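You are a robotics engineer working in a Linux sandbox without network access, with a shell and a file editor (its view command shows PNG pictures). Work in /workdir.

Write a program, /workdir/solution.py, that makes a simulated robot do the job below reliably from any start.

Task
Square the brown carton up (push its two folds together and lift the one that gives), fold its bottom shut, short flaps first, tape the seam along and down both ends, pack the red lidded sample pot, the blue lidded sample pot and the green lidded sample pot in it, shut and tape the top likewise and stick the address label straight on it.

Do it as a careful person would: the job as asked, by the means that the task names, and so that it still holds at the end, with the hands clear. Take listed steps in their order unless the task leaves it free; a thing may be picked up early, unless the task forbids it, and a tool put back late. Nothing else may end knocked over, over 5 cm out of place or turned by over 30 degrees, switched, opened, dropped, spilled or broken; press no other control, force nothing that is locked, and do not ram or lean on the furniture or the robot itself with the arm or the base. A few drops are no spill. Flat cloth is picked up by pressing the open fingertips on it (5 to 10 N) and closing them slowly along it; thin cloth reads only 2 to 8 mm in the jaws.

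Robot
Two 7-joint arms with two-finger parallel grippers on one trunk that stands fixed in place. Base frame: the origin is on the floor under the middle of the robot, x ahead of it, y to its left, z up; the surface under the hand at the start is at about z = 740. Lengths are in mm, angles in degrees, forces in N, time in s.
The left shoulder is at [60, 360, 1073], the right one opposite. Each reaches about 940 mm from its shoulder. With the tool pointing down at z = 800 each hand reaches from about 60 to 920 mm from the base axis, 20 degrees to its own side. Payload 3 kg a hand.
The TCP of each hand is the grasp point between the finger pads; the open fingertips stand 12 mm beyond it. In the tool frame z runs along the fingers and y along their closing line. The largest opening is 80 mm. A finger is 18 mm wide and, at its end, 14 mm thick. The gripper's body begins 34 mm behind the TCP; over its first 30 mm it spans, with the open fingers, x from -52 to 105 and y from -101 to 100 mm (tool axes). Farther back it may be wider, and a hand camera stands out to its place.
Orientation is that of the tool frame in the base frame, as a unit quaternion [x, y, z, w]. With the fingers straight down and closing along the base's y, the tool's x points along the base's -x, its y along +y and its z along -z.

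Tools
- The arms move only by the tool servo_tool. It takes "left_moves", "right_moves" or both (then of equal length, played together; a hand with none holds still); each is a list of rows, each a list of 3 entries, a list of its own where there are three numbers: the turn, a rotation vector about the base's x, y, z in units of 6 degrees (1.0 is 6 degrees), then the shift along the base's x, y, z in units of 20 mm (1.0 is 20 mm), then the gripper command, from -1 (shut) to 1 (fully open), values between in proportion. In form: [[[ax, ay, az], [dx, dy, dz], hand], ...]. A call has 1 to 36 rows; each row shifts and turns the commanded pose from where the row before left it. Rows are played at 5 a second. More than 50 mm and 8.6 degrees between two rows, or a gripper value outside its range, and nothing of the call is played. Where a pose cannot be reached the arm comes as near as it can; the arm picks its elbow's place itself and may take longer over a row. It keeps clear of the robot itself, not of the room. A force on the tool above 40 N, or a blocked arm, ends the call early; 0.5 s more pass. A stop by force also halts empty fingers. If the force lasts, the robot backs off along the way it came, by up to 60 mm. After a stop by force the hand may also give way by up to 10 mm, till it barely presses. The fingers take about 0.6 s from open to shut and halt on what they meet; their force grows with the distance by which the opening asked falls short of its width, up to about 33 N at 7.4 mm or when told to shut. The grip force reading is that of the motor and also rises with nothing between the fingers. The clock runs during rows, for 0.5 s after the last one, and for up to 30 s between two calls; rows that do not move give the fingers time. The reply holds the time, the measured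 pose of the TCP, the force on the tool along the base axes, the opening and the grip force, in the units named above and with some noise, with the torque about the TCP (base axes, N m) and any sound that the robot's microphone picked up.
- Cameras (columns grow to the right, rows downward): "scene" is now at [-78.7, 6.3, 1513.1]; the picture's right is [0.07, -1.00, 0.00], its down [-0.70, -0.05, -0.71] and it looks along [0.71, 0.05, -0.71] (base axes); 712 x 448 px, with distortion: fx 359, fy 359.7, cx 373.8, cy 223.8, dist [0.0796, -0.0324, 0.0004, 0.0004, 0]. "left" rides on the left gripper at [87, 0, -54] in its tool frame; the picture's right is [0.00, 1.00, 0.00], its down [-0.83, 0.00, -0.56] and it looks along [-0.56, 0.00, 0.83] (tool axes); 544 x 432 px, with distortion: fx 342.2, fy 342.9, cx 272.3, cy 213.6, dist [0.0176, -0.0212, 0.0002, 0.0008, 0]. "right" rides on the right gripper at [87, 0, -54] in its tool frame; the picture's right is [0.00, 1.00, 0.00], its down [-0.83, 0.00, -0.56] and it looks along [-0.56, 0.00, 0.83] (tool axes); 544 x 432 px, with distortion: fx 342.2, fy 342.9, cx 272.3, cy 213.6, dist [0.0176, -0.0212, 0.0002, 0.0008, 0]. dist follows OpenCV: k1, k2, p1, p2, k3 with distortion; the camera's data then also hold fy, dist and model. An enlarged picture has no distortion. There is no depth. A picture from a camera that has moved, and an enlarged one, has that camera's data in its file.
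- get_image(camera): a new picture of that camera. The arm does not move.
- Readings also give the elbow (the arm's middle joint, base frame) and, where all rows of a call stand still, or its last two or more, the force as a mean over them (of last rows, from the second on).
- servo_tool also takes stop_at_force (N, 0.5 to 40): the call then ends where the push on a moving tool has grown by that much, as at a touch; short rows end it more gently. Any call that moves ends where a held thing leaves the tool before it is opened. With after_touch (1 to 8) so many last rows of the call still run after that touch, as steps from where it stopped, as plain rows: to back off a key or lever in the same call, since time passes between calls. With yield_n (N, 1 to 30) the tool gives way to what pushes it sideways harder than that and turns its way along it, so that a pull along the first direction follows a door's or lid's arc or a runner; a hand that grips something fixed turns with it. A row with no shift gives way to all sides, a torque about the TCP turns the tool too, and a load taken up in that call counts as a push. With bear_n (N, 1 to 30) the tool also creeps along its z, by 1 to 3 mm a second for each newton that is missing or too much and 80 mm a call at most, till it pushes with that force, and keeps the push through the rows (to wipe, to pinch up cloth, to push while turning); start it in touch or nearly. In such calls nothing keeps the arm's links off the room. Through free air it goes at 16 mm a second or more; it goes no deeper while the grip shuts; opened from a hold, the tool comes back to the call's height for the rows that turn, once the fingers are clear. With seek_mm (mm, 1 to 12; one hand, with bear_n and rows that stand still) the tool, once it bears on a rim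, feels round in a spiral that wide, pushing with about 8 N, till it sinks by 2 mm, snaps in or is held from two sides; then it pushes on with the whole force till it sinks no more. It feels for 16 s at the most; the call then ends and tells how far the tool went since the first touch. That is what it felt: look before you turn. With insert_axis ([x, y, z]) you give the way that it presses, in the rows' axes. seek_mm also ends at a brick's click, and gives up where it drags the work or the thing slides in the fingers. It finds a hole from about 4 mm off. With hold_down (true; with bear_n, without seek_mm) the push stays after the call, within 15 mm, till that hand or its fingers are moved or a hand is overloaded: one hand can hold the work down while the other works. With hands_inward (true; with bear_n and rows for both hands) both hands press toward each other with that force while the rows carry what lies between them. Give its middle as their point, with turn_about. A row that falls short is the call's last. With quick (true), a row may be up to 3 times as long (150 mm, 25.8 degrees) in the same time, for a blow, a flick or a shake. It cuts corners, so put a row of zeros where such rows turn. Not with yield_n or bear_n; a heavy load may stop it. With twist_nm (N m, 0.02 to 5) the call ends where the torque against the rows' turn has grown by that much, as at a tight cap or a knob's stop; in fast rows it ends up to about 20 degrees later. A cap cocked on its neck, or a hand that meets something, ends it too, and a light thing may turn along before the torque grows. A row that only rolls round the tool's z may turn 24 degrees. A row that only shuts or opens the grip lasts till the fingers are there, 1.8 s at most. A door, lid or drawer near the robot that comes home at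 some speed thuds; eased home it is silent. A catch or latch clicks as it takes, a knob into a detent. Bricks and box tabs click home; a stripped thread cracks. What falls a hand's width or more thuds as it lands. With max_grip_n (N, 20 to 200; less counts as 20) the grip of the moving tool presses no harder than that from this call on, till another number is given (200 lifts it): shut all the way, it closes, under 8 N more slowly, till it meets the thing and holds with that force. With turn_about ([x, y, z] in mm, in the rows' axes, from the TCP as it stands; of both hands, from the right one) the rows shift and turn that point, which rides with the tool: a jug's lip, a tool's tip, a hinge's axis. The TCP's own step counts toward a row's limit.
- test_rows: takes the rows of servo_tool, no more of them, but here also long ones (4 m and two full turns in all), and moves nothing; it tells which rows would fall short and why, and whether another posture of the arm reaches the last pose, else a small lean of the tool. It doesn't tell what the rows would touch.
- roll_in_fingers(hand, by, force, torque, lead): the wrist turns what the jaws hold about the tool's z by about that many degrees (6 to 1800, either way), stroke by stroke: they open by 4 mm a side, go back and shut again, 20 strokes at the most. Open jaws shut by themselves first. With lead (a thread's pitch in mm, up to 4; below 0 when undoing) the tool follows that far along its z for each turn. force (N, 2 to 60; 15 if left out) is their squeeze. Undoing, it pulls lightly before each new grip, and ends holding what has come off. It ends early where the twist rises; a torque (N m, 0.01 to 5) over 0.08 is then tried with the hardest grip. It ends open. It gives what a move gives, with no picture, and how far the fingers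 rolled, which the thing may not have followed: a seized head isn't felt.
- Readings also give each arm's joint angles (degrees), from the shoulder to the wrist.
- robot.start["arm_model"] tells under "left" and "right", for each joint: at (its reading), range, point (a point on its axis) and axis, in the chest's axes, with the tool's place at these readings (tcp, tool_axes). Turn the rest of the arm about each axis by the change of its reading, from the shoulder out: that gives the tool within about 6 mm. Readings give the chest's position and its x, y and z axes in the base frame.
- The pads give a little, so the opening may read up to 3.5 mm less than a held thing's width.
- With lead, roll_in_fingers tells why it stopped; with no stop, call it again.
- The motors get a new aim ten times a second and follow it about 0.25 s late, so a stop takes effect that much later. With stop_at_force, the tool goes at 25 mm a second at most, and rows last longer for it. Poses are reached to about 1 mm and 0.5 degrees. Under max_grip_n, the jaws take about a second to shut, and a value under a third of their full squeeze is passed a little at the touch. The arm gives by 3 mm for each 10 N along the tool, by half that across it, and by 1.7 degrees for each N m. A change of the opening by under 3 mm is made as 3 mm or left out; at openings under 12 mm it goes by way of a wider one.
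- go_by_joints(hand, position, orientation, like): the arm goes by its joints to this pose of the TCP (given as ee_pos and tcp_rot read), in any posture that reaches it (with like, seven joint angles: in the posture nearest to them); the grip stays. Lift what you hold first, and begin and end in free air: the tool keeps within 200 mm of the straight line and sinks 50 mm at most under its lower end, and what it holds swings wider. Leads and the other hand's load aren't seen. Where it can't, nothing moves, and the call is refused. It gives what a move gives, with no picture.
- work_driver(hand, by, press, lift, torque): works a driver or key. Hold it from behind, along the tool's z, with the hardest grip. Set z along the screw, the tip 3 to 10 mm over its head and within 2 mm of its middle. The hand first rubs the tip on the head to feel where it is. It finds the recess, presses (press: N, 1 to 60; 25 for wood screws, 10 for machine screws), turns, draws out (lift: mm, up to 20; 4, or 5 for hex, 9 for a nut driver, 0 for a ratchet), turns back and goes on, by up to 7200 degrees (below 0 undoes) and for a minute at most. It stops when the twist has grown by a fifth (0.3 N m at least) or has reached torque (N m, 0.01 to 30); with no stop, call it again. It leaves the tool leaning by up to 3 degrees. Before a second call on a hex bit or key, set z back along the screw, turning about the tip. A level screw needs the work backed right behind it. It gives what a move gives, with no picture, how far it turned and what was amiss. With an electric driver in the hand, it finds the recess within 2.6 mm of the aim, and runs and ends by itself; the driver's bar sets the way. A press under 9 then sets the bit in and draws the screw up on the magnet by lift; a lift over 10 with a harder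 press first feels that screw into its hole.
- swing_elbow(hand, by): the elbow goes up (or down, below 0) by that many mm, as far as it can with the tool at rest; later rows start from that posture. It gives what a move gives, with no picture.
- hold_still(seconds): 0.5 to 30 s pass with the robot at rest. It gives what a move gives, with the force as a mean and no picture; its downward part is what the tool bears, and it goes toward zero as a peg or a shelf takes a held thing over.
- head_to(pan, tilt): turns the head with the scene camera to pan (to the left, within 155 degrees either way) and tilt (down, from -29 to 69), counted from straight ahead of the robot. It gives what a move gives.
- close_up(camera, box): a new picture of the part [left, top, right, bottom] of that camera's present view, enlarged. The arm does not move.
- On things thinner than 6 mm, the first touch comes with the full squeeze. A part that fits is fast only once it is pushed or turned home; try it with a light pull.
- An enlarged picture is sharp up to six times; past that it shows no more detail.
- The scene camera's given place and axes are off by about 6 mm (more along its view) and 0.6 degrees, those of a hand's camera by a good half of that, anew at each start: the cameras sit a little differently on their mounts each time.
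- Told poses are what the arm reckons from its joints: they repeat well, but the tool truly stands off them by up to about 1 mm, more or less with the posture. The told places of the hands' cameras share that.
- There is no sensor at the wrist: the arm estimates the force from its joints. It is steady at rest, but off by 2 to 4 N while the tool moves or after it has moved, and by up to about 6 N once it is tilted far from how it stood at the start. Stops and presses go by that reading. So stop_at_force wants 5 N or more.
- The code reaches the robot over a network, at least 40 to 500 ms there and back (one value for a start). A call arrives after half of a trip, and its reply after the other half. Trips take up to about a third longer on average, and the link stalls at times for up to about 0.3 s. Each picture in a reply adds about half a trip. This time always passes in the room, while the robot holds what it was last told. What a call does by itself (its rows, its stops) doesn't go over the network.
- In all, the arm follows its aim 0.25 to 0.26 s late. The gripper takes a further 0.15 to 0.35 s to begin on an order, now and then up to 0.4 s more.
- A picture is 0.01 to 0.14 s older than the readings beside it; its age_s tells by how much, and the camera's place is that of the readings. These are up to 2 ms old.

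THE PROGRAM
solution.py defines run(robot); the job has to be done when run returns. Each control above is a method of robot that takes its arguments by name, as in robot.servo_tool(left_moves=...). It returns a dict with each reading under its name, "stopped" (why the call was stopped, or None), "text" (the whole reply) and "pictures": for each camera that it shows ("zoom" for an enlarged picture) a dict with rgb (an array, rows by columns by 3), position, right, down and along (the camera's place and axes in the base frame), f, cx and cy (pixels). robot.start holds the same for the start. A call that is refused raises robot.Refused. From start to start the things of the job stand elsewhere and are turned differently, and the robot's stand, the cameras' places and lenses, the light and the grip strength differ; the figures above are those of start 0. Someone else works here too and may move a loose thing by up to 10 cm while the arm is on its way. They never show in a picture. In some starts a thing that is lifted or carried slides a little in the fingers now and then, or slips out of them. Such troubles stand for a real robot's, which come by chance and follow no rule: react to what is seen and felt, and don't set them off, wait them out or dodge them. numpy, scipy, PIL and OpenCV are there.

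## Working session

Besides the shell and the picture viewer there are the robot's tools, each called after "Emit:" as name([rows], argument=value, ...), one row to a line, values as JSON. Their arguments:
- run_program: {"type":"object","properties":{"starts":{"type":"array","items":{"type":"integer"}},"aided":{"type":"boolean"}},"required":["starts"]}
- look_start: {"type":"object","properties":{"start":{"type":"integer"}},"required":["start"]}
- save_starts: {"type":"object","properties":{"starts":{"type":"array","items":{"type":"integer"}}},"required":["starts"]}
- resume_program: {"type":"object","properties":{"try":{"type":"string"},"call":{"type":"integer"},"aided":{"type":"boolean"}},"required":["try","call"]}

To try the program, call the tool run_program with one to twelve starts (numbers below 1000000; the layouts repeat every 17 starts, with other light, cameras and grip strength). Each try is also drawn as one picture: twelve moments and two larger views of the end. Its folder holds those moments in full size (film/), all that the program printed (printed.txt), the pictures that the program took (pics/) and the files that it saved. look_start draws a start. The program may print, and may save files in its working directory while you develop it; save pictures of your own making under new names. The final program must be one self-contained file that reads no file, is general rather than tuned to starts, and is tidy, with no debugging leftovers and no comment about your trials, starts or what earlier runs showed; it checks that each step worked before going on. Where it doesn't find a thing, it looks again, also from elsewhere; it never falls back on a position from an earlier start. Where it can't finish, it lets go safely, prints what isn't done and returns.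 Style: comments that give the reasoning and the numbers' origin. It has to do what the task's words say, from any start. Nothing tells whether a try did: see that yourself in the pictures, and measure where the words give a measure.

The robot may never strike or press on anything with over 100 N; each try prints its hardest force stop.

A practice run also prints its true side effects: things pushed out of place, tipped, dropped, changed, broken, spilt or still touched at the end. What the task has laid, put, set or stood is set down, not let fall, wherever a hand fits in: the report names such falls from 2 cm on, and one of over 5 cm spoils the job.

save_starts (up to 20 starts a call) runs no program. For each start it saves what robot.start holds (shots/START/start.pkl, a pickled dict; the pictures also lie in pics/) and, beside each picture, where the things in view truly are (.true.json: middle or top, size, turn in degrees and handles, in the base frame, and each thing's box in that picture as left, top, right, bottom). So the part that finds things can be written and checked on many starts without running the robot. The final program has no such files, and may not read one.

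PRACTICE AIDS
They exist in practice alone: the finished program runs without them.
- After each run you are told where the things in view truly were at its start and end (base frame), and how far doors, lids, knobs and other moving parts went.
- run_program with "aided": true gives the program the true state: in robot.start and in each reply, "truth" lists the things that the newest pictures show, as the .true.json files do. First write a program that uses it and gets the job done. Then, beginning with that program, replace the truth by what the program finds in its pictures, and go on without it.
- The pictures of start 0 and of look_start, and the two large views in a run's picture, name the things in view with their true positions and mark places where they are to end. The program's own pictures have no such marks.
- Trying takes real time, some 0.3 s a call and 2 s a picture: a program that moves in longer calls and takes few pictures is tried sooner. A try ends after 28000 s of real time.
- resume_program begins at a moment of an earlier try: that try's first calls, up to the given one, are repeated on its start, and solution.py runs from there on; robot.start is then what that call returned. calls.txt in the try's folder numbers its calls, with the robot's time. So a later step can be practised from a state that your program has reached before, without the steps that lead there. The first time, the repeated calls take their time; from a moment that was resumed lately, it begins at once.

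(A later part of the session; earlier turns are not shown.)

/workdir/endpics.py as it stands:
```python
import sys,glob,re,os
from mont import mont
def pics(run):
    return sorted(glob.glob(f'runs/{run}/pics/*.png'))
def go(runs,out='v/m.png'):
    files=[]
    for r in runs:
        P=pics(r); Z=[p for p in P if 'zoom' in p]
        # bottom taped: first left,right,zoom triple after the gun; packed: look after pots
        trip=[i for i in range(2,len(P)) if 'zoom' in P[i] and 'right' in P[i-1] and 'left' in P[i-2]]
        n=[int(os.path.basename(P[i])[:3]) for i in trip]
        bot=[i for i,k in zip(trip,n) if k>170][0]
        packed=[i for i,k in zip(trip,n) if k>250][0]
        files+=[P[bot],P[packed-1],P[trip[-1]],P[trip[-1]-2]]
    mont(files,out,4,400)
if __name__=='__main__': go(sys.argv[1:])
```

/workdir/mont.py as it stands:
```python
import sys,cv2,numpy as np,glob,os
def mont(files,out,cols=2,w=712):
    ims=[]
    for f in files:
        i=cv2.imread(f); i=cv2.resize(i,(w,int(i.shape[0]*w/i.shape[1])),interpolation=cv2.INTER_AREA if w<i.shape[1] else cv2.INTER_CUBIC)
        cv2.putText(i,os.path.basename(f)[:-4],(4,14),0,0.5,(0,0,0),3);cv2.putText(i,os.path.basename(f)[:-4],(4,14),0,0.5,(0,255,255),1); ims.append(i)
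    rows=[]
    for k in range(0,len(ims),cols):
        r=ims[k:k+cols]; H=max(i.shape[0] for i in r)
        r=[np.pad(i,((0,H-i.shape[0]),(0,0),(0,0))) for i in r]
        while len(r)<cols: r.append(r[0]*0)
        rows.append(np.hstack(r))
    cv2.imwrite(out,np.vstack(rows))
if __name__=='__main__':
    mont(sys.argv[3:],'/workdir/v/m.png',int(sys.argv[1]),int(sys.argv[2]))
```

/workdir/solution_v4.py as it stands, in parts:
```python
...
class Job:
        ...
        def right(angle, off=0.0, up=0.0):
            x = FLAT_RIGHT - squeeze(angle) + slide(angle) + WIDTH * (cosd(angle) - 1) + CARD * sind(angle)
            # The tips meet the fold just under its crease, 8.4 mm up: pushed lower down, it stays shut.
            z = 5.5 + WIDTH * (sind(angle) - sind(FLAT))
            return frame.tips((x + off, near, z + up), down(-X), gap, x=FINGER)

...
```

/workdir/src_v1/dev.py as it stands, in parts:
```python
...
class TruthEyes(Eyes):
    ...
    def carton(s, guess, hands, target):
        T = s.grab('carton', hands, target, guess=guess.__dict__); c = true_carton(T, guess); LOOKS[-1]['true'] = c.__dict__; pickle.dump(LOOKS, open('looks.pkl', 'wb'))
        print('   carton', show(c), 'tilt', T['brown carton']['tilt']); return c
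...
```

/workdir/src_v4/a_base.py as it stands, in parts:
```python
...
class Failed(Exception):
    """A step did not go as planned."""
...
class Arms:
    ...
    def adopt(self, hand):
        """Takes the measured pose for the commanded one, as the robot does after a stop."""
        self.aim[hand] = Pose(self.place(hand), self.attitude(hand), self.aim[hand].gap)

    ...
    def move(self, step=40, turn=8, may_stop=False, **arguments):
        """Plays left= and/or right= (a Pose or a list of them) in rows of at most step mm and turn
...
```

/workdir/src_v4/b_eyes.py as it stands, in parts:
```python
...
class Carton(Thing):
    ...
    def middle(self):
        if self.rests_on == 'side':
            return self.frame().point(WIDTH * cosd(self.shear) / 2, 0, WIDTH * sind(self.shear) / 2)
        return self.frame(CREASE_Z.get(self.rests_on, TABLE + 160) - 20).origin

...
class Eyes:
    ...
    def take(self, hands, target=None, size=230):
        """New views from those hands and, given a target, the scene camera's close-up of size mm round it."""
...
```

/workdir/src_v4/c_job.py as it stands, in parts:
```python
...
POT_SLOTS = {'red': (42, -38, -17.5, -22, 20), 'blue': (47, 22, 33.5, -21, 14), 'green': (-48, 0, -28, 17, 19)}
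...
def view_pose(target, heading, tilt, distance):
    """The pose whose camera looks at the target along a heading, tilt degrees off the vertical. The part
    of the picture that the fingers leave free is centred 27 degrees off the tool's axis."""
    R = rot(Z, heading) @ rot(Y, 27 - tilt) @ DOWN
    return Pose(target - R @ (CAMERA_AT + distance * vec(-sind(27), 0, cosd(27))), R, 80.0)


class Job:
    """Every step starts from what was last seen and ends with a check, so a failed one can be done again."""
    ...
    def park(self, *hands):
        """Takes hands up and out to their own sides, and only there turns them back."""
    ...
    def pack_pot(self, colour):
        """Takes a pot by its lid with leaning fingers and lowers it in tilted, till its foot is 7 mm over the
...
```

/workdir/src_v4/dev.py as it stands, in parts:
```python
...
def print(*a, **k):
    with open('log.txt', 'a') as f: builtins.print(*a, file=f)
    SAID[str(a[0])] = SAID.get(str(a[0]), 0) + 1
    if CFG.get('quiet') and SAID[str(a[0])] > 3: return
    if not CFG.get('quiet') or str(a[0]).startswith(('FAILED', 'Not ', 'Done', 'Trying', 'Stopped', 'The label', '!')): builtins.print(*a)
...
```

```bash
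cd /workdir && cat > solution.py <<'EOF'
def run(robot):
    r = robot.start
    print(r['text'][:900])
    r = robot.close_up(camera='scene', box=[300, 100, 540, 280])
    r = robot.get_image(camera='right')
    print([t for t in r['truth'] if 'gun' in t['name']] if isinstance(r['truth'], list) else [t for t in r['truth']['things'] if 'gun' in t['name']])
    r = robot.hold_still(seconds=1.0)
    r = robot.close_up(camera='scene', box=[300, 100, 540, 280])
    print(r['text'][:100])
EOF
```

```text
(no output)
```

Emit:
resume_program(try="125_start74", call=128, aided=true)

```text
start 74: the program ran to its end; ended at 282 s after 4 calls; force stops 0; side effects: wc gun is still touched; wc carton back bottom is still touched; wc carton front bottom is still touched; picture: runs/127_start74/film.png
truly, at the start (base frame, mm): brown carton middle [690.0, 52.0, 742.0], turned -93.0 degrees; red lidded sample pot middle [574.0, -245.0, 770.0], turned -87.0 degrees; brown carton inside top [641.0, 54.0, 813.0], turned -93.0 degrees; blue lidded sample pot middle [654.0, -240.0, 770.0], turned -87.0 degrees; green lidded sample pot middle [734.0, -236.0, 770.0], turned -87.0 degrees; address label middle [723.0, 316.0, 823.0], turned -128.0 degrees; brown carton left bottom flap middle [605.0, 86.0, 748.0], turned to 0.0 degrees (shut 90.0, open 0.0); brown carton right bottom flap middle [595.0, -114.0, 744.0], turned to -0.0 degrees (shut 90.0, open 0.0); red tape gun middle [699.0, -362.0, 777.0], turned 3.0 degrees; sample board middle [704.0, -322.0, 744.0], turned -87.0 degrees; brown carton right wall middle [682.0, -118.0, 744.0], turned to 2.0 degrees (shut 90.0, open 0.0); brown carton back bottom flap middle [593.0, -83.0, 751.0], turned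 to 0.0 degrees (shut 90.0, open 0.0); label feeder middle [749.0, 296.0, 785.0], turned -128.0 degrees; brown carton front bottom flap middle [599.0, 56.0, 742.0], turned to 0.0 degrees (shut 90.0, open 0.0); brown carton left wall middle [692.0, 82.0, 748.0], turned to 2.0 degrees (shut 90.0, open 0.0); brown carton back wall middle [684.0, -88.0, 751.0], turned to 178.0 degrees (shut 90.0, open 0.0)
truly, at the end (base frame, mm): brown carton middle [599.0, -99.0, 866.0], turned 0.0 degrees; red lidded sample pot middle [574.0, -245.0, 770.0], turned -87.0 degrees; brown carton inside top [599.0, -27.0, 916.0], turned 0.0 degrees; blue lidded sample pot middle [654.0, -240.0, 770.0], turned -87.0 degrees; green lidded sample pot middle [733.0, -235.0, 770.0], turned -87.0 degrees; address label middle [723.0, 316.0, 823.0], turned -128.0 degrees; brown carton left bottom flap middle [536.0, -28.0, 917.0], turned to 91.1 degrees (shut 90.0, open 0.0); red tape gun middle [789.0, -25.0, 1019.0], turned -174.0 degrees; brown carton front bottom flap middle [599.0, -63.0, 922.0], turned to 90.4 degrees (shut 90.0, open 0.0); brown carton left wall middle [501.0, -26.0, 866.0], turned to 87.2 degrees (shut 90.0, open 0.0); brown carton back bottom flap middle [606.0, 9.0, 922.0], turned to 90.4 degrees (shut 90.0, open 0.0); brown carton back wall middle [606.0, 45.0, 866.0], turned to 92.8 degrees (shut 90.0, open 0.0); brown carton right bottom flap middle [669.0, -26.0, 918.0], turned to 91.1 degrees (shut 90.0, open 0.0); brown carton left top flap middle [501.0, -26.0, 779.0], turned to 0.0 degrees (shut 90.0, open 0.0); brown carton right wall middle [704.0, -27.0, 866.0], turned to 87.2 degrees (shut 90.0, open 0.0); brown carton front top flap middle [599.0, -98.0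, 775.0], turned to 0.3 degrees (shut 90.0, open 0.0)
truly, parts that move: brown carton left bottom flap turns from 90 (shut) to 0 (open) degrees: 0 at the start, 0 to 91.1 on the way, 91.1 at the end; brown carton right bottom flap turns from 90 (shut) to 0 (open) degrees: -0 at the start, -0 to 91.1 on the way, 91.1 at the end; brown carton right wall turns from 90 (shut) to 0 (open) degrees: 2 at the start, 2 to 87.2 on the way, 87.2 at the end; brown carton back bottom flap turns from 90 (shut) to 0 (open) degrees: 0 at the start, 0 to 90.4 on the way, 90.4 at the end; brown carton front bottom flap turns from 90 (shut) to 0 (open) degrees: 0 at the start, 0 to 90.4 on the way, 90.4 at the end; brown carton left wall turns from 90 (shut) to 0 (open) degrees: 2 at the start, 2 to 87.2 on the way, 87.2 at the end; brown carton back wall turns from 90 (shut) to 0 (open) degrees: 178 at the start, 92.8 to 178 on the way, 92.8 at the end; brown carton left top flap turns from 90 (shut) to 0 (open) degrees: 0 at the start, 0 to 0 on the way, 0 at the end
time: 280.0
left_ee_pos: [533.6, -28.7, 938.4]
left_tcp_rot: [0.008, 0.965, -0.004, 0.262]
left_force: [0.6, 1.4, 16.8]
left_wrist_torque: [0.01, 0.1, 0.02]
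left_finger_gap: 49.6
left_gripper_force: 0.1
left_joint angles: [12.2, 17.4, 28.5, 124.0, -62.5, 29.2, 90.0]
left_elbow: [212.1, 287.1, 1352.9]
right_ee_pos: [774.8, -21.6, 1052.2]
right_tcp_rot: [0.525, 0.479, 0.476, -0.518]
right_force: [7.6, -3.5, -3.4]
right_wrist_torque: [-0.14, 0.35, 0.8]
right_finger_gap: 22.0
right_gripper_force: 33.9
right_joint angles: [-8.8, 50.0, 31.6, 76.4, 76.0, 66.3, 63.4]
right_elbow: [350.9, -360.9, 1221.9]
right joints allow a turn about the tool's z of: [50.0, -310.0]
chest position: [-0.2, 0.0, 1072.8]
chest axes: [[1.0, 0.0, 0.0002], [0.0, 1.0, 0.0], [-0.0002, 0.0, 1.0]]
head pan, tilt: [0.1, 45.1]
[{'name': 'red tape gun', 'centre': [789.0, -25.0, 1019.0], 'size': [307.0, 125.0, 58.0], 'yaw': -173.0, 'tilt': 89, 'foot_top_z': [860.0, 1177.0], 'handles': [[780.0, -24.0, 1114.0]]}]
2.53 times; it has an f, cx and cy of its own
```

```bash
cd /workdir && cp solution_v4.py solution.py && python3 -c "
from mont import mont
import glob
mont(['runs/126_start74/pics/158_zoom.png','runs/126_start74/pics/159_right.png']+sorted(glob.glob('runs/127_start74/pics/*.png')),'v/m.png',3,520)
"
```

```text
(no output)
```

View /workdir/v/m.png

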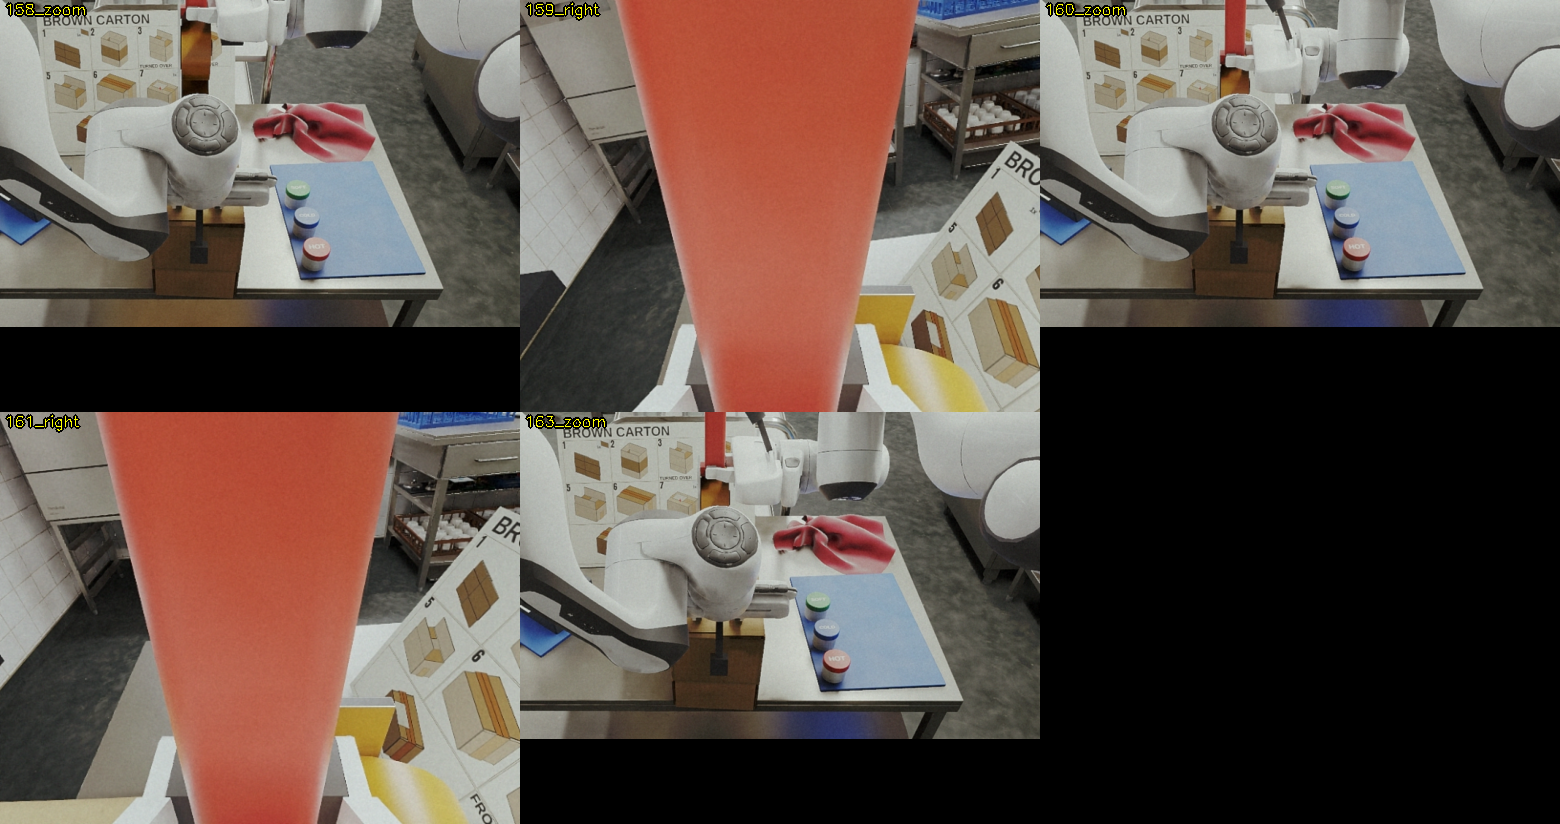

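```bash
cd /workdir && ls runs/100_start18/pics/*.png | xargs -n1 basename | tail -32 | tr '\n' ' '; echo; ls runs/118_start30/pics/*.png | xargs -n1 basename | tail -32| tr '\n' ' '; echo;  ls runs/125_start79/pics/*.png | xargs -n1 basename | sed -n 55,95p| tr '\n' ' '; python3 -c "
from mont import mont
import glob
f=[sorted(glob.glob('runs/%s/pics/*zoom.png'%r))[-1] for r in ('100_start18','118_start30')]
f+=[sorted(glob.glob('runs/%s/film/*.png'%r))[-1] for r in ('100_start18','118_start30')]
mont(f,'v/m.png',2,700)
"
```

```text
179_zoom.png 187_left.png 188_zoom.png 190_left.png 198_right.png 199_zoom.png 201_right.png 204_right.png 208_right.png 209_zoom.png 211_right.png 212_zoom.png 214_right.png 215_zoom.png 218_left.png 219_right.png 220_zoom.png 228_left.png 229_zoom.png 231_left.png 239_right.png 240_zoom.png 242_right.png 245_right.png 249_right.png 250_zoom.png 253_right.png 254_zoom.png 256_right.png 257_zoom.png 260_scene.png 261_zoom.png 
161_zoom.png 169_left.png 170_zoom.png 172_left.png 180_right.png 181_zoom.png 183_right.png 186_right.png 190_right.png 191_zoom.png 193_right.png 194_zoom.png 196_right.png 197_zoom.png 200_left.png 202_right.png 203_zoom.png 210_left.png 211_zoom.png 213_left.png 221_right.png 222_zoom.png 224_right.png 229_right.png 232_right.png 233_zoom.png 235_right.png 236_zoom.png 238_right.png 239_zoom.png 242_scene.png 243_zoom.png 
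211_left.png 212_right.png 213_zoom.png 226_left.png 227_right.png 228_zoom.png 234_right.png 236_right.png 243_right.png 245_right.png 254_left.png 255_right.png 256_zoom.png 261_right.png 264_right.png 265_zoom.png 267_right.png 268_zoom.png 270_right.png 272_right.png 284_right.png 286_right.png 298_right.png 300_right.png 311_left.png 312_right.png 313_zoom.png 314_left.png 316_right.png 328_left.png 329_right.png 330_zoom.png 337_right.png 338_zoom.png 340_right.png 347_left.png 348_zoom.png 350_left.png 357_right.png 358_zoom.png 361_right.png 
```

View /workdir/v/m.png

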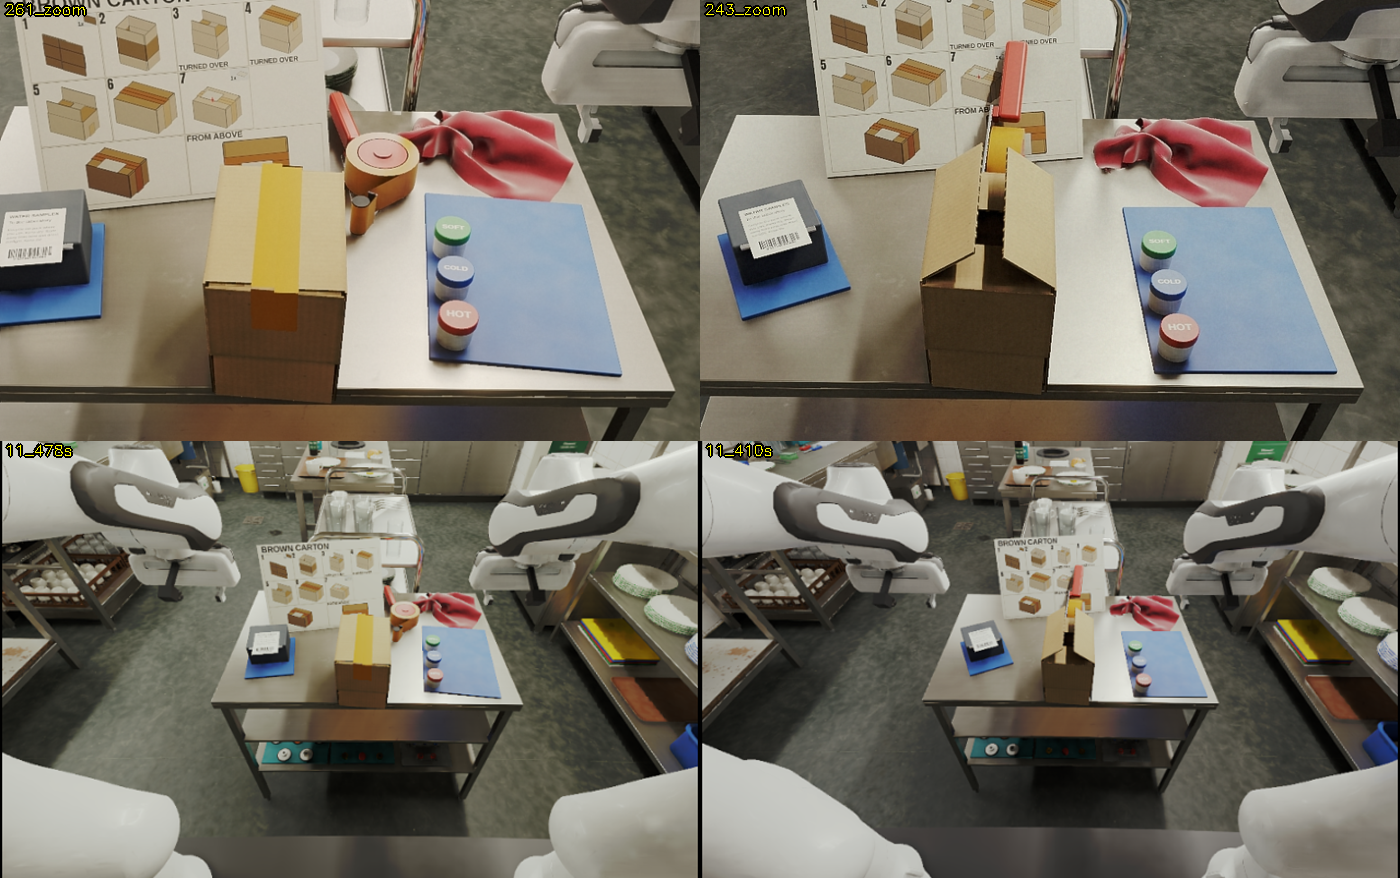

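```bash
cd /workdir && python3 -c "
from mont import mont
p='runs/125_start79/pics/'
mont([p+x for x in ['228_zoom.png','243_right.png','256_zoom.png','264_right.png','267_right.png','270_right.png','284_right.png','313_zoom.png']],'v/m2.png',4,400)
"; sed -n 28,75p runs/125_start89/calls.txt | tr '\n' ';'; echo; grep -n -i refus runs/125_start89/calls.txt runs/122_start61/calls.txt; python3 endpics.py 125_start76 125_start77 125_start78 125_start79
```

```text
28 58.2 s go_by_joints;29 60.3 s go_by_joints;30 66.2 s servo_tool;31 67.8 s servo_tool;32 69.8 s servo_tool;33 71.0 s servo_tool;34 76.8 s servo_tool;35 80.5 s servo_tool;36 84.0 s servo_tool;37 85.3 s servo_tool;38 87.3 s servo_tool;39 91.8 s servo_tool;40 92.1 s get_image;41 92.5 s get_image;42 93.0 s close_up;43 98.9 s go_by_joints;44 101.2 s go_by_joints;45 103.7 s servo_tool;46 105.8 s servo_tool;47 107.4 s servo_tool;48 111.8 s servo_tool;49 113.4 s servo_tool;50 115.0 s servo_tool;51 116.2 s servo_tool;52 119.2 s servo_tool;53 122.9 s servo_tool;54 127.5 s servo_tool;55 131.3 s servo_tool;56 133.0 s servo_tool;57 134.4 s servo_tool;58 136.9 s servo_tool;59 137.1 s get_image;60 137.5 s get_image;61 137.9 s close_up;62 144.9 s servo_tool;63 149.8 s go_by_joints;64 153.0 s servo_tool;65 153.2 s get_image;66 153.6 s get_image;67 154.0 s close_up;68 162.2 s servo_tool;69 163.8 s servo_tool;70 166.2 s servo_tool;71 171.8 s servo_tool;72 174.1 s servo_tool;73 176.3 s servo_tool;74 182.2 s servo_tool;75 182.5 s get_image;
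```

View /workdir/v/m2.png

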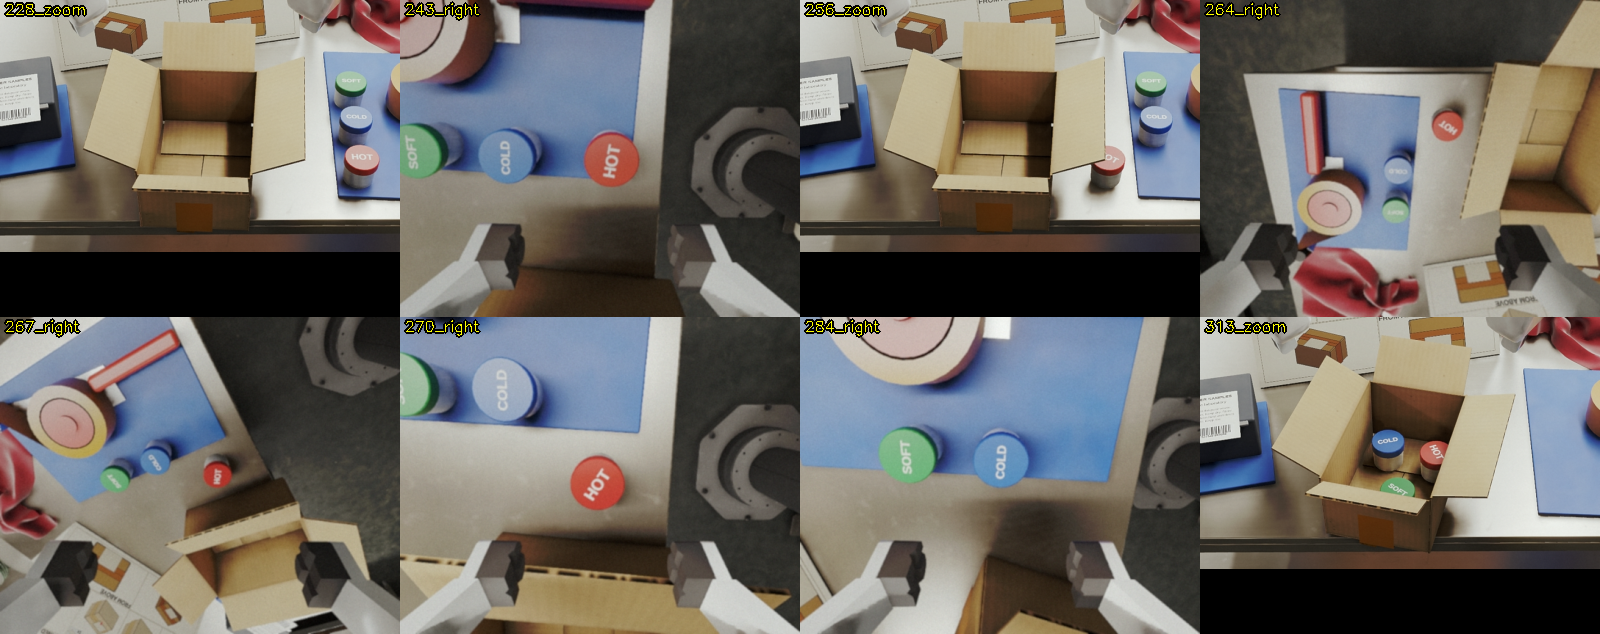

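View /workdir/v/m.png

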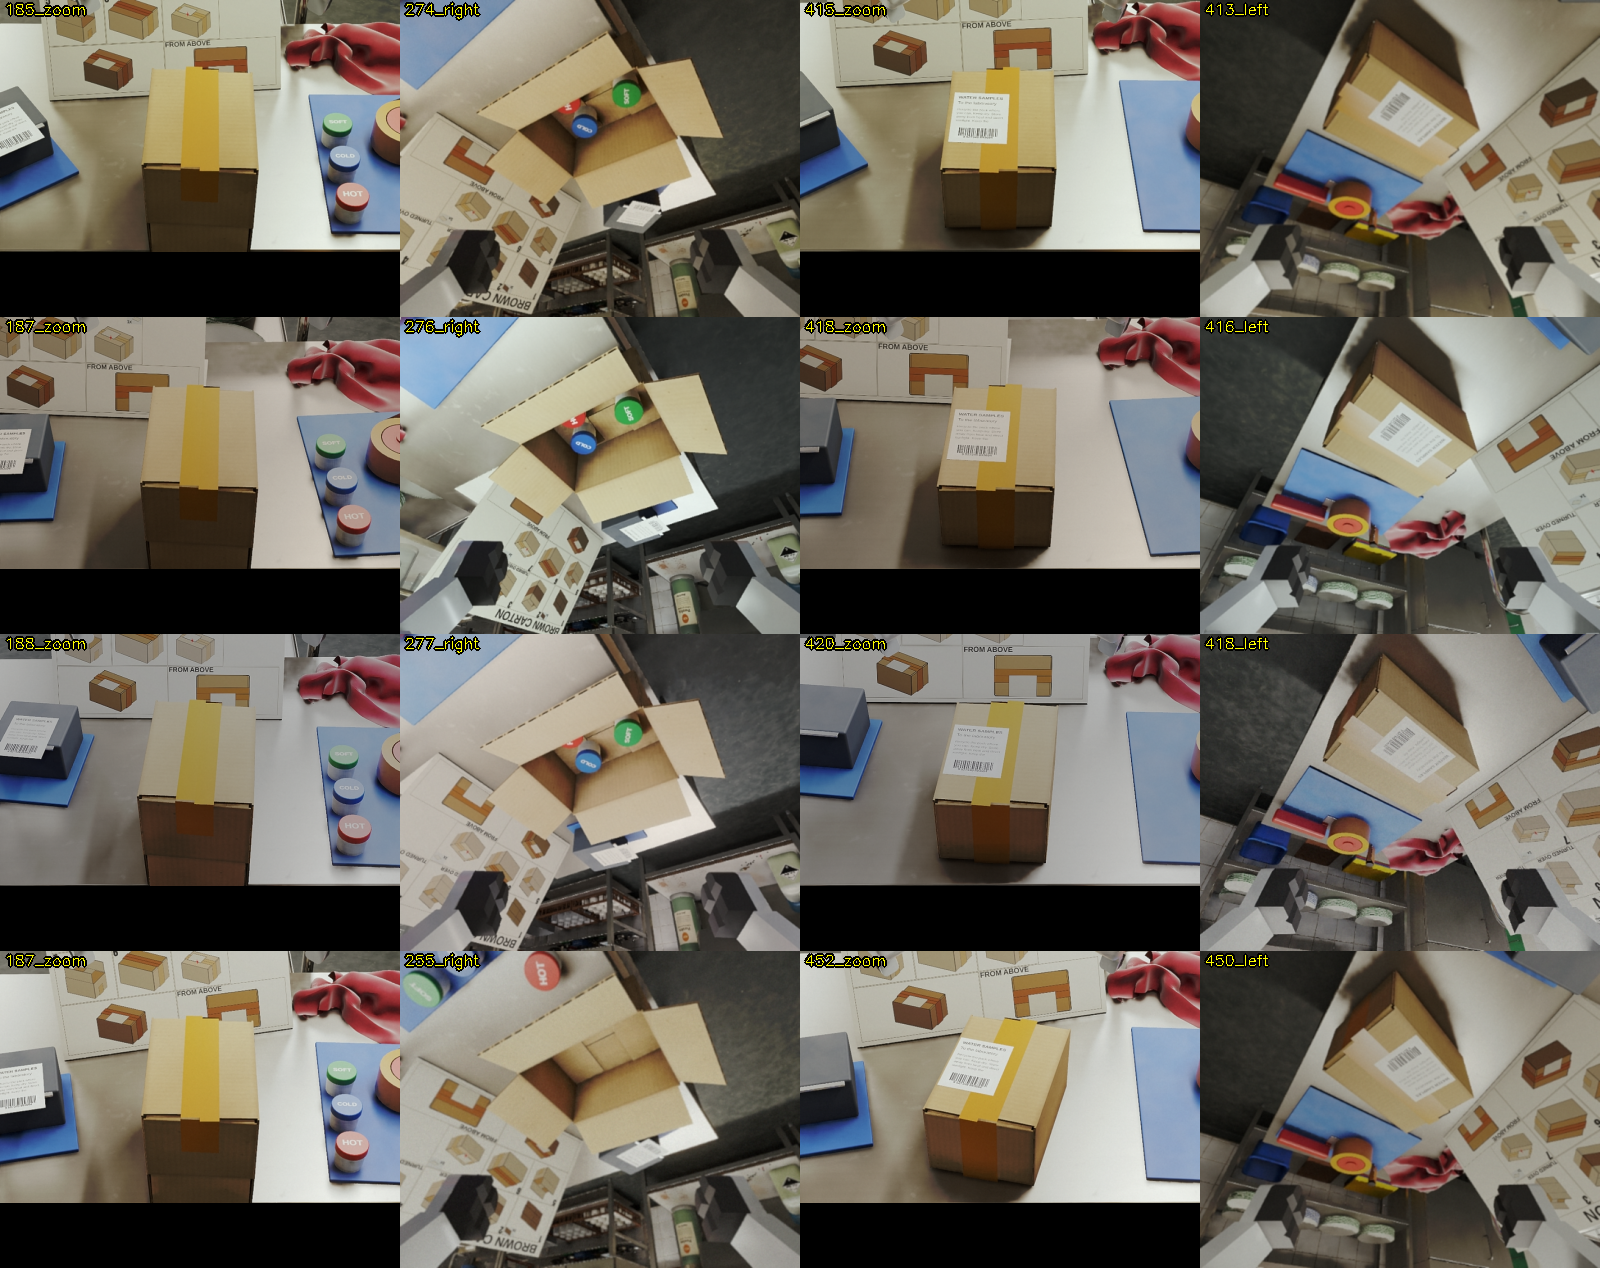

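```bash
cd /workdir && cat mk; sed -n '150,260p' src/dev.py; cat lg; cat sub.py; ls runs/119_start*/ | head -30; ls -d runs/11[89]_*
```

```text
#!/bin/bash
# mk [truth] [stop=N] [from RUN STAGE] | final
cd /workdir
python3 - "$@" <<'P'
import sys,json,glob,pickle
a=sys.argv[1:]; cfg={}
src=''.join(open('src/'+f).read() for f in ('a_base.py','b_eyes.py','c_job.py'))
SNAPS={"grip), self.return_gun":'gun lifted',"before = replace(self.gun, hand=self.arms.aim['right'])":'gun aside','top |= roll((87, 8, -15), (30, 8, -10))':'gun mid','Pose(R=frame.R @ tilted @ R)])':'pot held'}
if 'final' not in a:
    for k,v in SNAPS.items(): assert src.count(k)==1,k; src=src.replace(k,k+'; self.snap(%r)'%v)
    src+=open('src/dev.py').read()
for i,x in enumerate(a):
    if x in('truth','joints','quiet'): cfg[x]=1
    if '=' in x: k,v=x.split('='); cfg[k]=float(v)
    if x=='from':
        r=(a[i+1]+':*').split(':'); d=glob.glob('runs/%03d_start%s'%(int(r[0]),r[1]))[0]; cfg['state']='/workdir/%s/state%02d.pkl'%(d,int(a[i+2]))
        print('resume',d[5:],'call',pickle.load(open(cfg['state'],'rb'))['n'])
json.dump(cfg,open('cfg.json','w')); open('solution.py','w').write(src); compile(src,'s','exec')
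P
        print('!   slid' if ch > 2.2 or abs(h[1]) > 3 else '   ', kind, v, 'y %.0f' % h[1], a.gap('right'), 'FL', a.force('left'), T.get('brown carton', {}).get('centre'))
    if kind.startswith('pot'):
        for n, t in T.items():
            if 'pot' in n and t['centre'][2] > 880: v = R.T @ (vec(*t['centre']) - p); print('!   slid' if abs(v - (-6.5, 0, 22)).max() > 4 else '   ', kind, v, t.get('tilt'), a.gap('right'))
Job.snap = snap
@wrap(Arms, 'move')
def _(old, s, *a, **k):
    o = old(s, *a, **k)
    lines = [x.lineno for x in traceback.extract_stack()]
    for key in [k for k in CFG if k.startswith('fail')]:
        if CFG[key] in lines: CFG[key] = -1; raise Failed('injected ' + key)
    return o
def pack_(x):
    if dataclasses.is_dataclass(x): return ('thing', type(x).__name__, x.__dict__)
    return {k: pack_(v) for k, v in x.items()} if isinstance(x, dict) else x
def unpack_(x):
    if isinstance(x, tuple) and x and isinstance(x[0], str) and x[0] == 'thing': return globals()[x[1]](**x[2])
    return {k: unpack_(v) for k, v in x.items()} if isinstance(x, dict) else x
if CFG.get('exp'): exec(open('/workdir/exp.py').read())
def run(robot):
    st = pickle.load(open(CFG['state'], 'rb')) if CFG.get('state') else None
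    p = Proxy(robot, st['n'] if st else 0); p.fmax = {h: 0 for h in SIDE}
    if st and 'left_ee_pos' not in p.start: p.start = st['read']
    job = JOB[0] = Job(p)
    if st:
        job.arms.aim = {h: Pose(*v) for h, v in st['aim'].items()}
        job.__dict__.update(unpack_(st['job'])); job.eyes.mounts[:], job.eyes.known = st['eyes']
    for i, (name, step) in enumerate(job.plan()):
        if st and i < st['i']: continue
        if i >= CFG.get('stop', 99): return
        if i:
            d = pack_({k: v for k, v in job.__dict__.items() if k not in ('arms', 'eyes', 'release', 'gun')})
            pickle.dump(dict(i=i, n=p.n, job=d, aim={h: tuple(v) for h, v in job.arms.aim.items()}, read={k: v for k, v in job.arms.read.items() if k not in ('pictures', 'truth')},
                             eyes=(job.eyes.mounts, job.eyes.known)), open('state%02d.pkl' % i, 'wb'))
        STAGE[0] = name; p.fmax = {h: 0 for h in SIDE}
        print('%d %s [call %d t%.0f]' % (i, name, p.n, job.arms.read.get('time', 0)))
        try: job.attempt(step, int(CFG.get('tries', 3)))
        except Exception as e:
            print('FAILED', i, traceback.format_exc(limit=-3)[-900:] if not isinstance(e, Failed) else (e, [f.lineno for f in traceback.extract_tb(e.__traceback__)][1:]))
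            p.get_image(camera='scene'); p.close_up(camera='scene', box=[280, 110, 520, 290]); return
        print('   fmax %.0f %.0f' % tuple(p.fmax.values()), job.arms.sounds or ''); job.arms.sounds.clear()
    print('Done.')
#!/bin/bash
# lg run_start from_stage [n lines]
awk -v s="$2" '$1==s && $0 !~ /^ / {p=1} p' /workdir/runs/$1/log.txt | grep -v "   park" | sed 's/ tilt 90//; s/  */ /g' | cut -c1-${4:-200} | head -${3:-12}
def sub(f,*pairs):
    f='/workdir/src/'+{'a':'a_base.py','b':'b_eyes.py','c':'c_job.py','d':'dev.py'}[f]
    s=open(f).read()
    for a,b in pairs:
        assert s.count(a)==1,(a,s.count(a)); s=s.replace(a,b)
    open(f,'w').write(s)
calls.txt
film
film.png
log.txt
looks.pkl
order.pkl
pics
printed.txt
solution.py
state09.pkl
state10.pkl
runs/118_start18
runs/118_start29
runs/118_start30
runs/118_start36
runs/118_start37
runs/118_start38
runs/119_start38
```

```bash
cd /workdir && ls runs/118_start36/*.pkl runs/118_start37/*.pkl runs/117_start*/state08.pkl 2>/dev/null | tr '\n' ' '; cat > exp.py <<'EOF'
# Lets each pot go on purpose at a chosen row of its way, to see how it lands.
DROPS = {'red': CFG.get('d0', 5), 'blue': CFG.get('d1', 7), 'green': CFG.get('d2', 12)}
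def pack(self):
    arms = self.arms; self.park()
    for colour in POT_SLOTS:
        left = [None]; oldpick = self.pick; oldcall = arms.call
        def pick(*a): g = oldpick(*a); left[0] = int(DROPS[colour]); return g
        def call(tool, **k):
            if left[0] is not None and 'right_moves' in k:
                rows = k['right_moves']
                if left[0] < len(rows):
                    n = left[0]; left[0] = None
                    oldcall(tool, right_moves=rows[:n] + [[r[0], r[1], 0.6] for r in rows[n:n + 2]])
                    arms.aim['right'] = arms.aim['right']._replace(gap=64); arms.adopt('right'); raise Failed('let fall')
                left[0] -= len(rows)
            return oldcall(tool, **k)
        self.pick, arms.call = pick, call
        try: self.pack_pot(colour)
        except Failed: pass
        del self.pick, arms.call; self.release = None
        self.park('right')
        arms.move(right=view_pose(self.carton.middle() - 60 * Y, 0, 5, 300))
        self.eyes.take(['right'], self.carton.middle()); LOOKS[-1]['kind'] = 'dropped'
        print('! landed', {n[:4]: (t['centre'], t.get('tilt')) for n, t in arms.robot.T.items() if 'pot' in n})
        self.park('right'); self.loose.pop(colour + ' pot', None)
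Job.pack = pack
EOF
./mk quiet exp=1 stop=9 from 118:36 8
```

```text
runs/117_start32/state08.pkl runs/117_start34/state08.pkl runs/117_start35/state08.pkl runs/117_start39/state08.pkl runs/117_start41/state08.pkl runs/118_start36/looks.pkl runs/118_start36/order.pkl runs/118_start36/state01.pkl runs/118_start36/state02.pkl runs/118_start36/state03.pkl runs/118_start36/state04.pkl runs/118_start36/state05.pkl runs/118_start36/state06.pkl runs/118_start36/state07.pkl runs/118_start36/state08.pkl runs/118_start36/state09.pkl runs/118_start36/state10.pkl runs/118_start36/state11.pkl runs/118_start36/state12.pkl runs/118_start36/state13.pkl runs/118_start37/looks.pkl runs/118_start37/order.pkl runs/118_start37/state01.pkl runs/118_start37/state02.pkl runs/118_start37/state03.pkl runs/118_start37/state04.pkl runs/118_start37/state05.pkl runs/118_start37/state06.pkl runs/118_start37/state07.pkl runs/118_start37/state08.pkl runs/118_start37/state09.pkl runs/118_start37/state10.pkl runs/118_start37/state11.pkl runs/118_start37/state12.pkl runs/118_start37/state13.pkl resume 118_start36 call 186
```

Emit:
resume_program(try="118_start36", call=186, aided=true)

```text
start 36: the program ran to its end; ended at 488 s after 46 calls; force stops 0; side effects: wc blue was dropped, not set down; wc red was dropped, not set down; wc green was dropped, not set down; red lidded sample pot was let fall 19 cm into its place; blue lidded sample pot was let fall 19 cm into its place; green lidded sample pot was let fall 15 cm into its place; picture: runs/128_start36/film.png
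truly, at the start (base frame, mm): brown carton middle [674.0, 77.0, 742.0], turned -83.0 degrees; red lidded sample pot middle [582.0, -216.0, 770.0], turned -93.0 degrees; brown carton inside top [624.0, 71.0, 813.0], turned -83.0 degrees; blue lidded sample pot middle [662.0, -220.0, 770.0], turned -93.0 degrees; green lidded sample pot middle [741.0, -224.0, 770.0], turned -93.0 degrees; address label middle [712.0, 337.0, 823.0], turned -101.0 degrees; label feeder middle [745.0, 331.0, 785.0], turned -101.0 degrees; label board middle [729.0, 334.0, 744.0], turned -101.0 degrees; brown carton left wall middle [670.0, 107.0, 748.0], turned to 2.0 degrees (shut 90.0, open 0.0); brown carton left bottom flap middle [583.0, 97.0, 748.0], turned to 0.0 degrees (shut 90.0, open 0.0); brown carton left top flap middle [757.0, 118.0, 748.0], turned to 0.0 degrees (shut 90.0, open 0.0); brown carton front bottom flap middle [583.0, 66.0, 742.0], turned to 0.0 degrees (shut 90.0, open 0.0); brown carton front top flap middle [764.0, 88.0, 742.0], turned to 0.0 degrees (shut 90.0, open 0.0); brown carton back bottom flap middle [600.0, -73.0, 751.0], turned to 0.0 degrees (shut 90.0, open 0.0); brown carton back wall middle [690.0, -62.0, 751.0], turned to 178.0 degrees (shut 90.0, open 0.0); red tape gun middle [694.0, -347.0, 777.0], turned -3.0 degrees
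truly, at the end (base frame, mm): brown carton middle [603.0, -69.0, 797.0], turned 175.0 degrees; red lidded sample pot middle [624.0, -43.0, 767.0], turned -71.0 degrees; brown carton inside top [609.0, 3.0, 748.0], turned 175.0 degrees; blue lidded sample pot middle [650.0, 44.0, 769.0], turned -180.0 degrees; address label middle [712.0, 337.0, 823.0], turned -101.0 degrees; brown carton front top flap middle [600.0, -100.0, 870.0], turned to -62.0 degrees (shut 90.0, open 0.0); red tape gun middle [697.0, -349.0, 777.0], turned -3.0 degrees; brown carton back top flap middle [612.0, 106.0, 869.0], turned to -62.5 degrees (shut 90.0, open 0.0); label feeder middle [745.0, 331.0, 785.0], turned -101.0 degrees; sample board middle [702.0, -308.0, 744.0], turned -93.0 degrees; label board middle [729.0, 334.0, 744.0], turned -101.0 degrees; brown carton right top flap middle [475.0, 13.0, 870.0], turned to -55.1 degrees (shut 90.0, open 0.0); brown carton back wall middle [609.0, 75.0, 797.0], turned to 92.8 degrees (shut 90.0, open 0.0); brown carton left top flap middle [736.0, -7.0, 871.0], turned to -52.8 degrees (shut 90.0, open 0.0); brown carton right wall middle [505.0, 12.0, 797.0], turned to 87.2 degrees (shut 90.0, open 0.0)
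truly, parts that move: brown carton left wall turns from 90 (shut) to 0 (open) degrees: 2 at the start, 2 to 135 on the way, 87.2 at the end; brown carton left bottom flap turns from 90 (shut) to 0 (open) degrees: 0 at the start, 0 to 172 on the way, 89.8 at the end; brown carton left top flap turns from 90 (shut) to 0 (open) degrees: 0 at the start, -105.6 to 1 on the way, -52.8 at the end; brown carton front bottom flap turns from 90 (shut) to 0 (open) degrees: 0 at the start, -0.2 to 90.4 on the way, 90.2 at the end; brown carton front top flap turns from 90 (shut) to 0 (open) degrees: 0 at the start, -122.2 to 6.4 on the way, -62 at the end; brown carton back bottom flap turns from 90 (shut) to 0 (open) degrees: 0 at the start, 0 to 90.4 on the way, 90.1 at the end; brown carton back wall turns from 90 (shut) to 0 (open) degrees: 178 at the start, 45 to 178 on the way, 92.8 at the end; brown carton back top flap turns from 90 (shut) to 0 (open) degrees: 0 at the start, -123 to 6.1 on the way, -62.5 at the end
!   heard 196 ('pack_pot', 1571)  thud
! landed {'red ': ([624.0, -43.0, 767.0], 7), 'blue': ([661.0, -221.0, 769.0], 0), 'gree': ([740.0, -225.0, 769.0], 0)}
!   heard 211 ('pack_pot', 1571)  thud
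! landed {'red ': ([624.0, -43.0, 767.0], 7), 'blue': ([650.0, 44.0, 769.0], 0), 'gree': ([740.0, -225.0, 769.0], 0)}
!   heard 227 ('pack_pot', 1572)  thud
! landed {'red ': ([624.0, -43.0, 767.0], 7), 'blue': ([650.0, 44.0, 769.0], 0), 'gree': ([531.0, 27.0, 769.0], 0)}
```

```bash
cd /workdir && cp solution_v4.py solution.py && python3 -c "
from mont import mont
import glob
z=sorted(glob.glob('runs/128_start36/pics/*zoom.png'))[-3:]
r=[sorted(x for x in glob.glob('runs/128_start36/pics/*right.png') if x<y)[-1] for y in z]
mont(r+z,'v/m.png',3,420)
"
```

```text
(no output)
```

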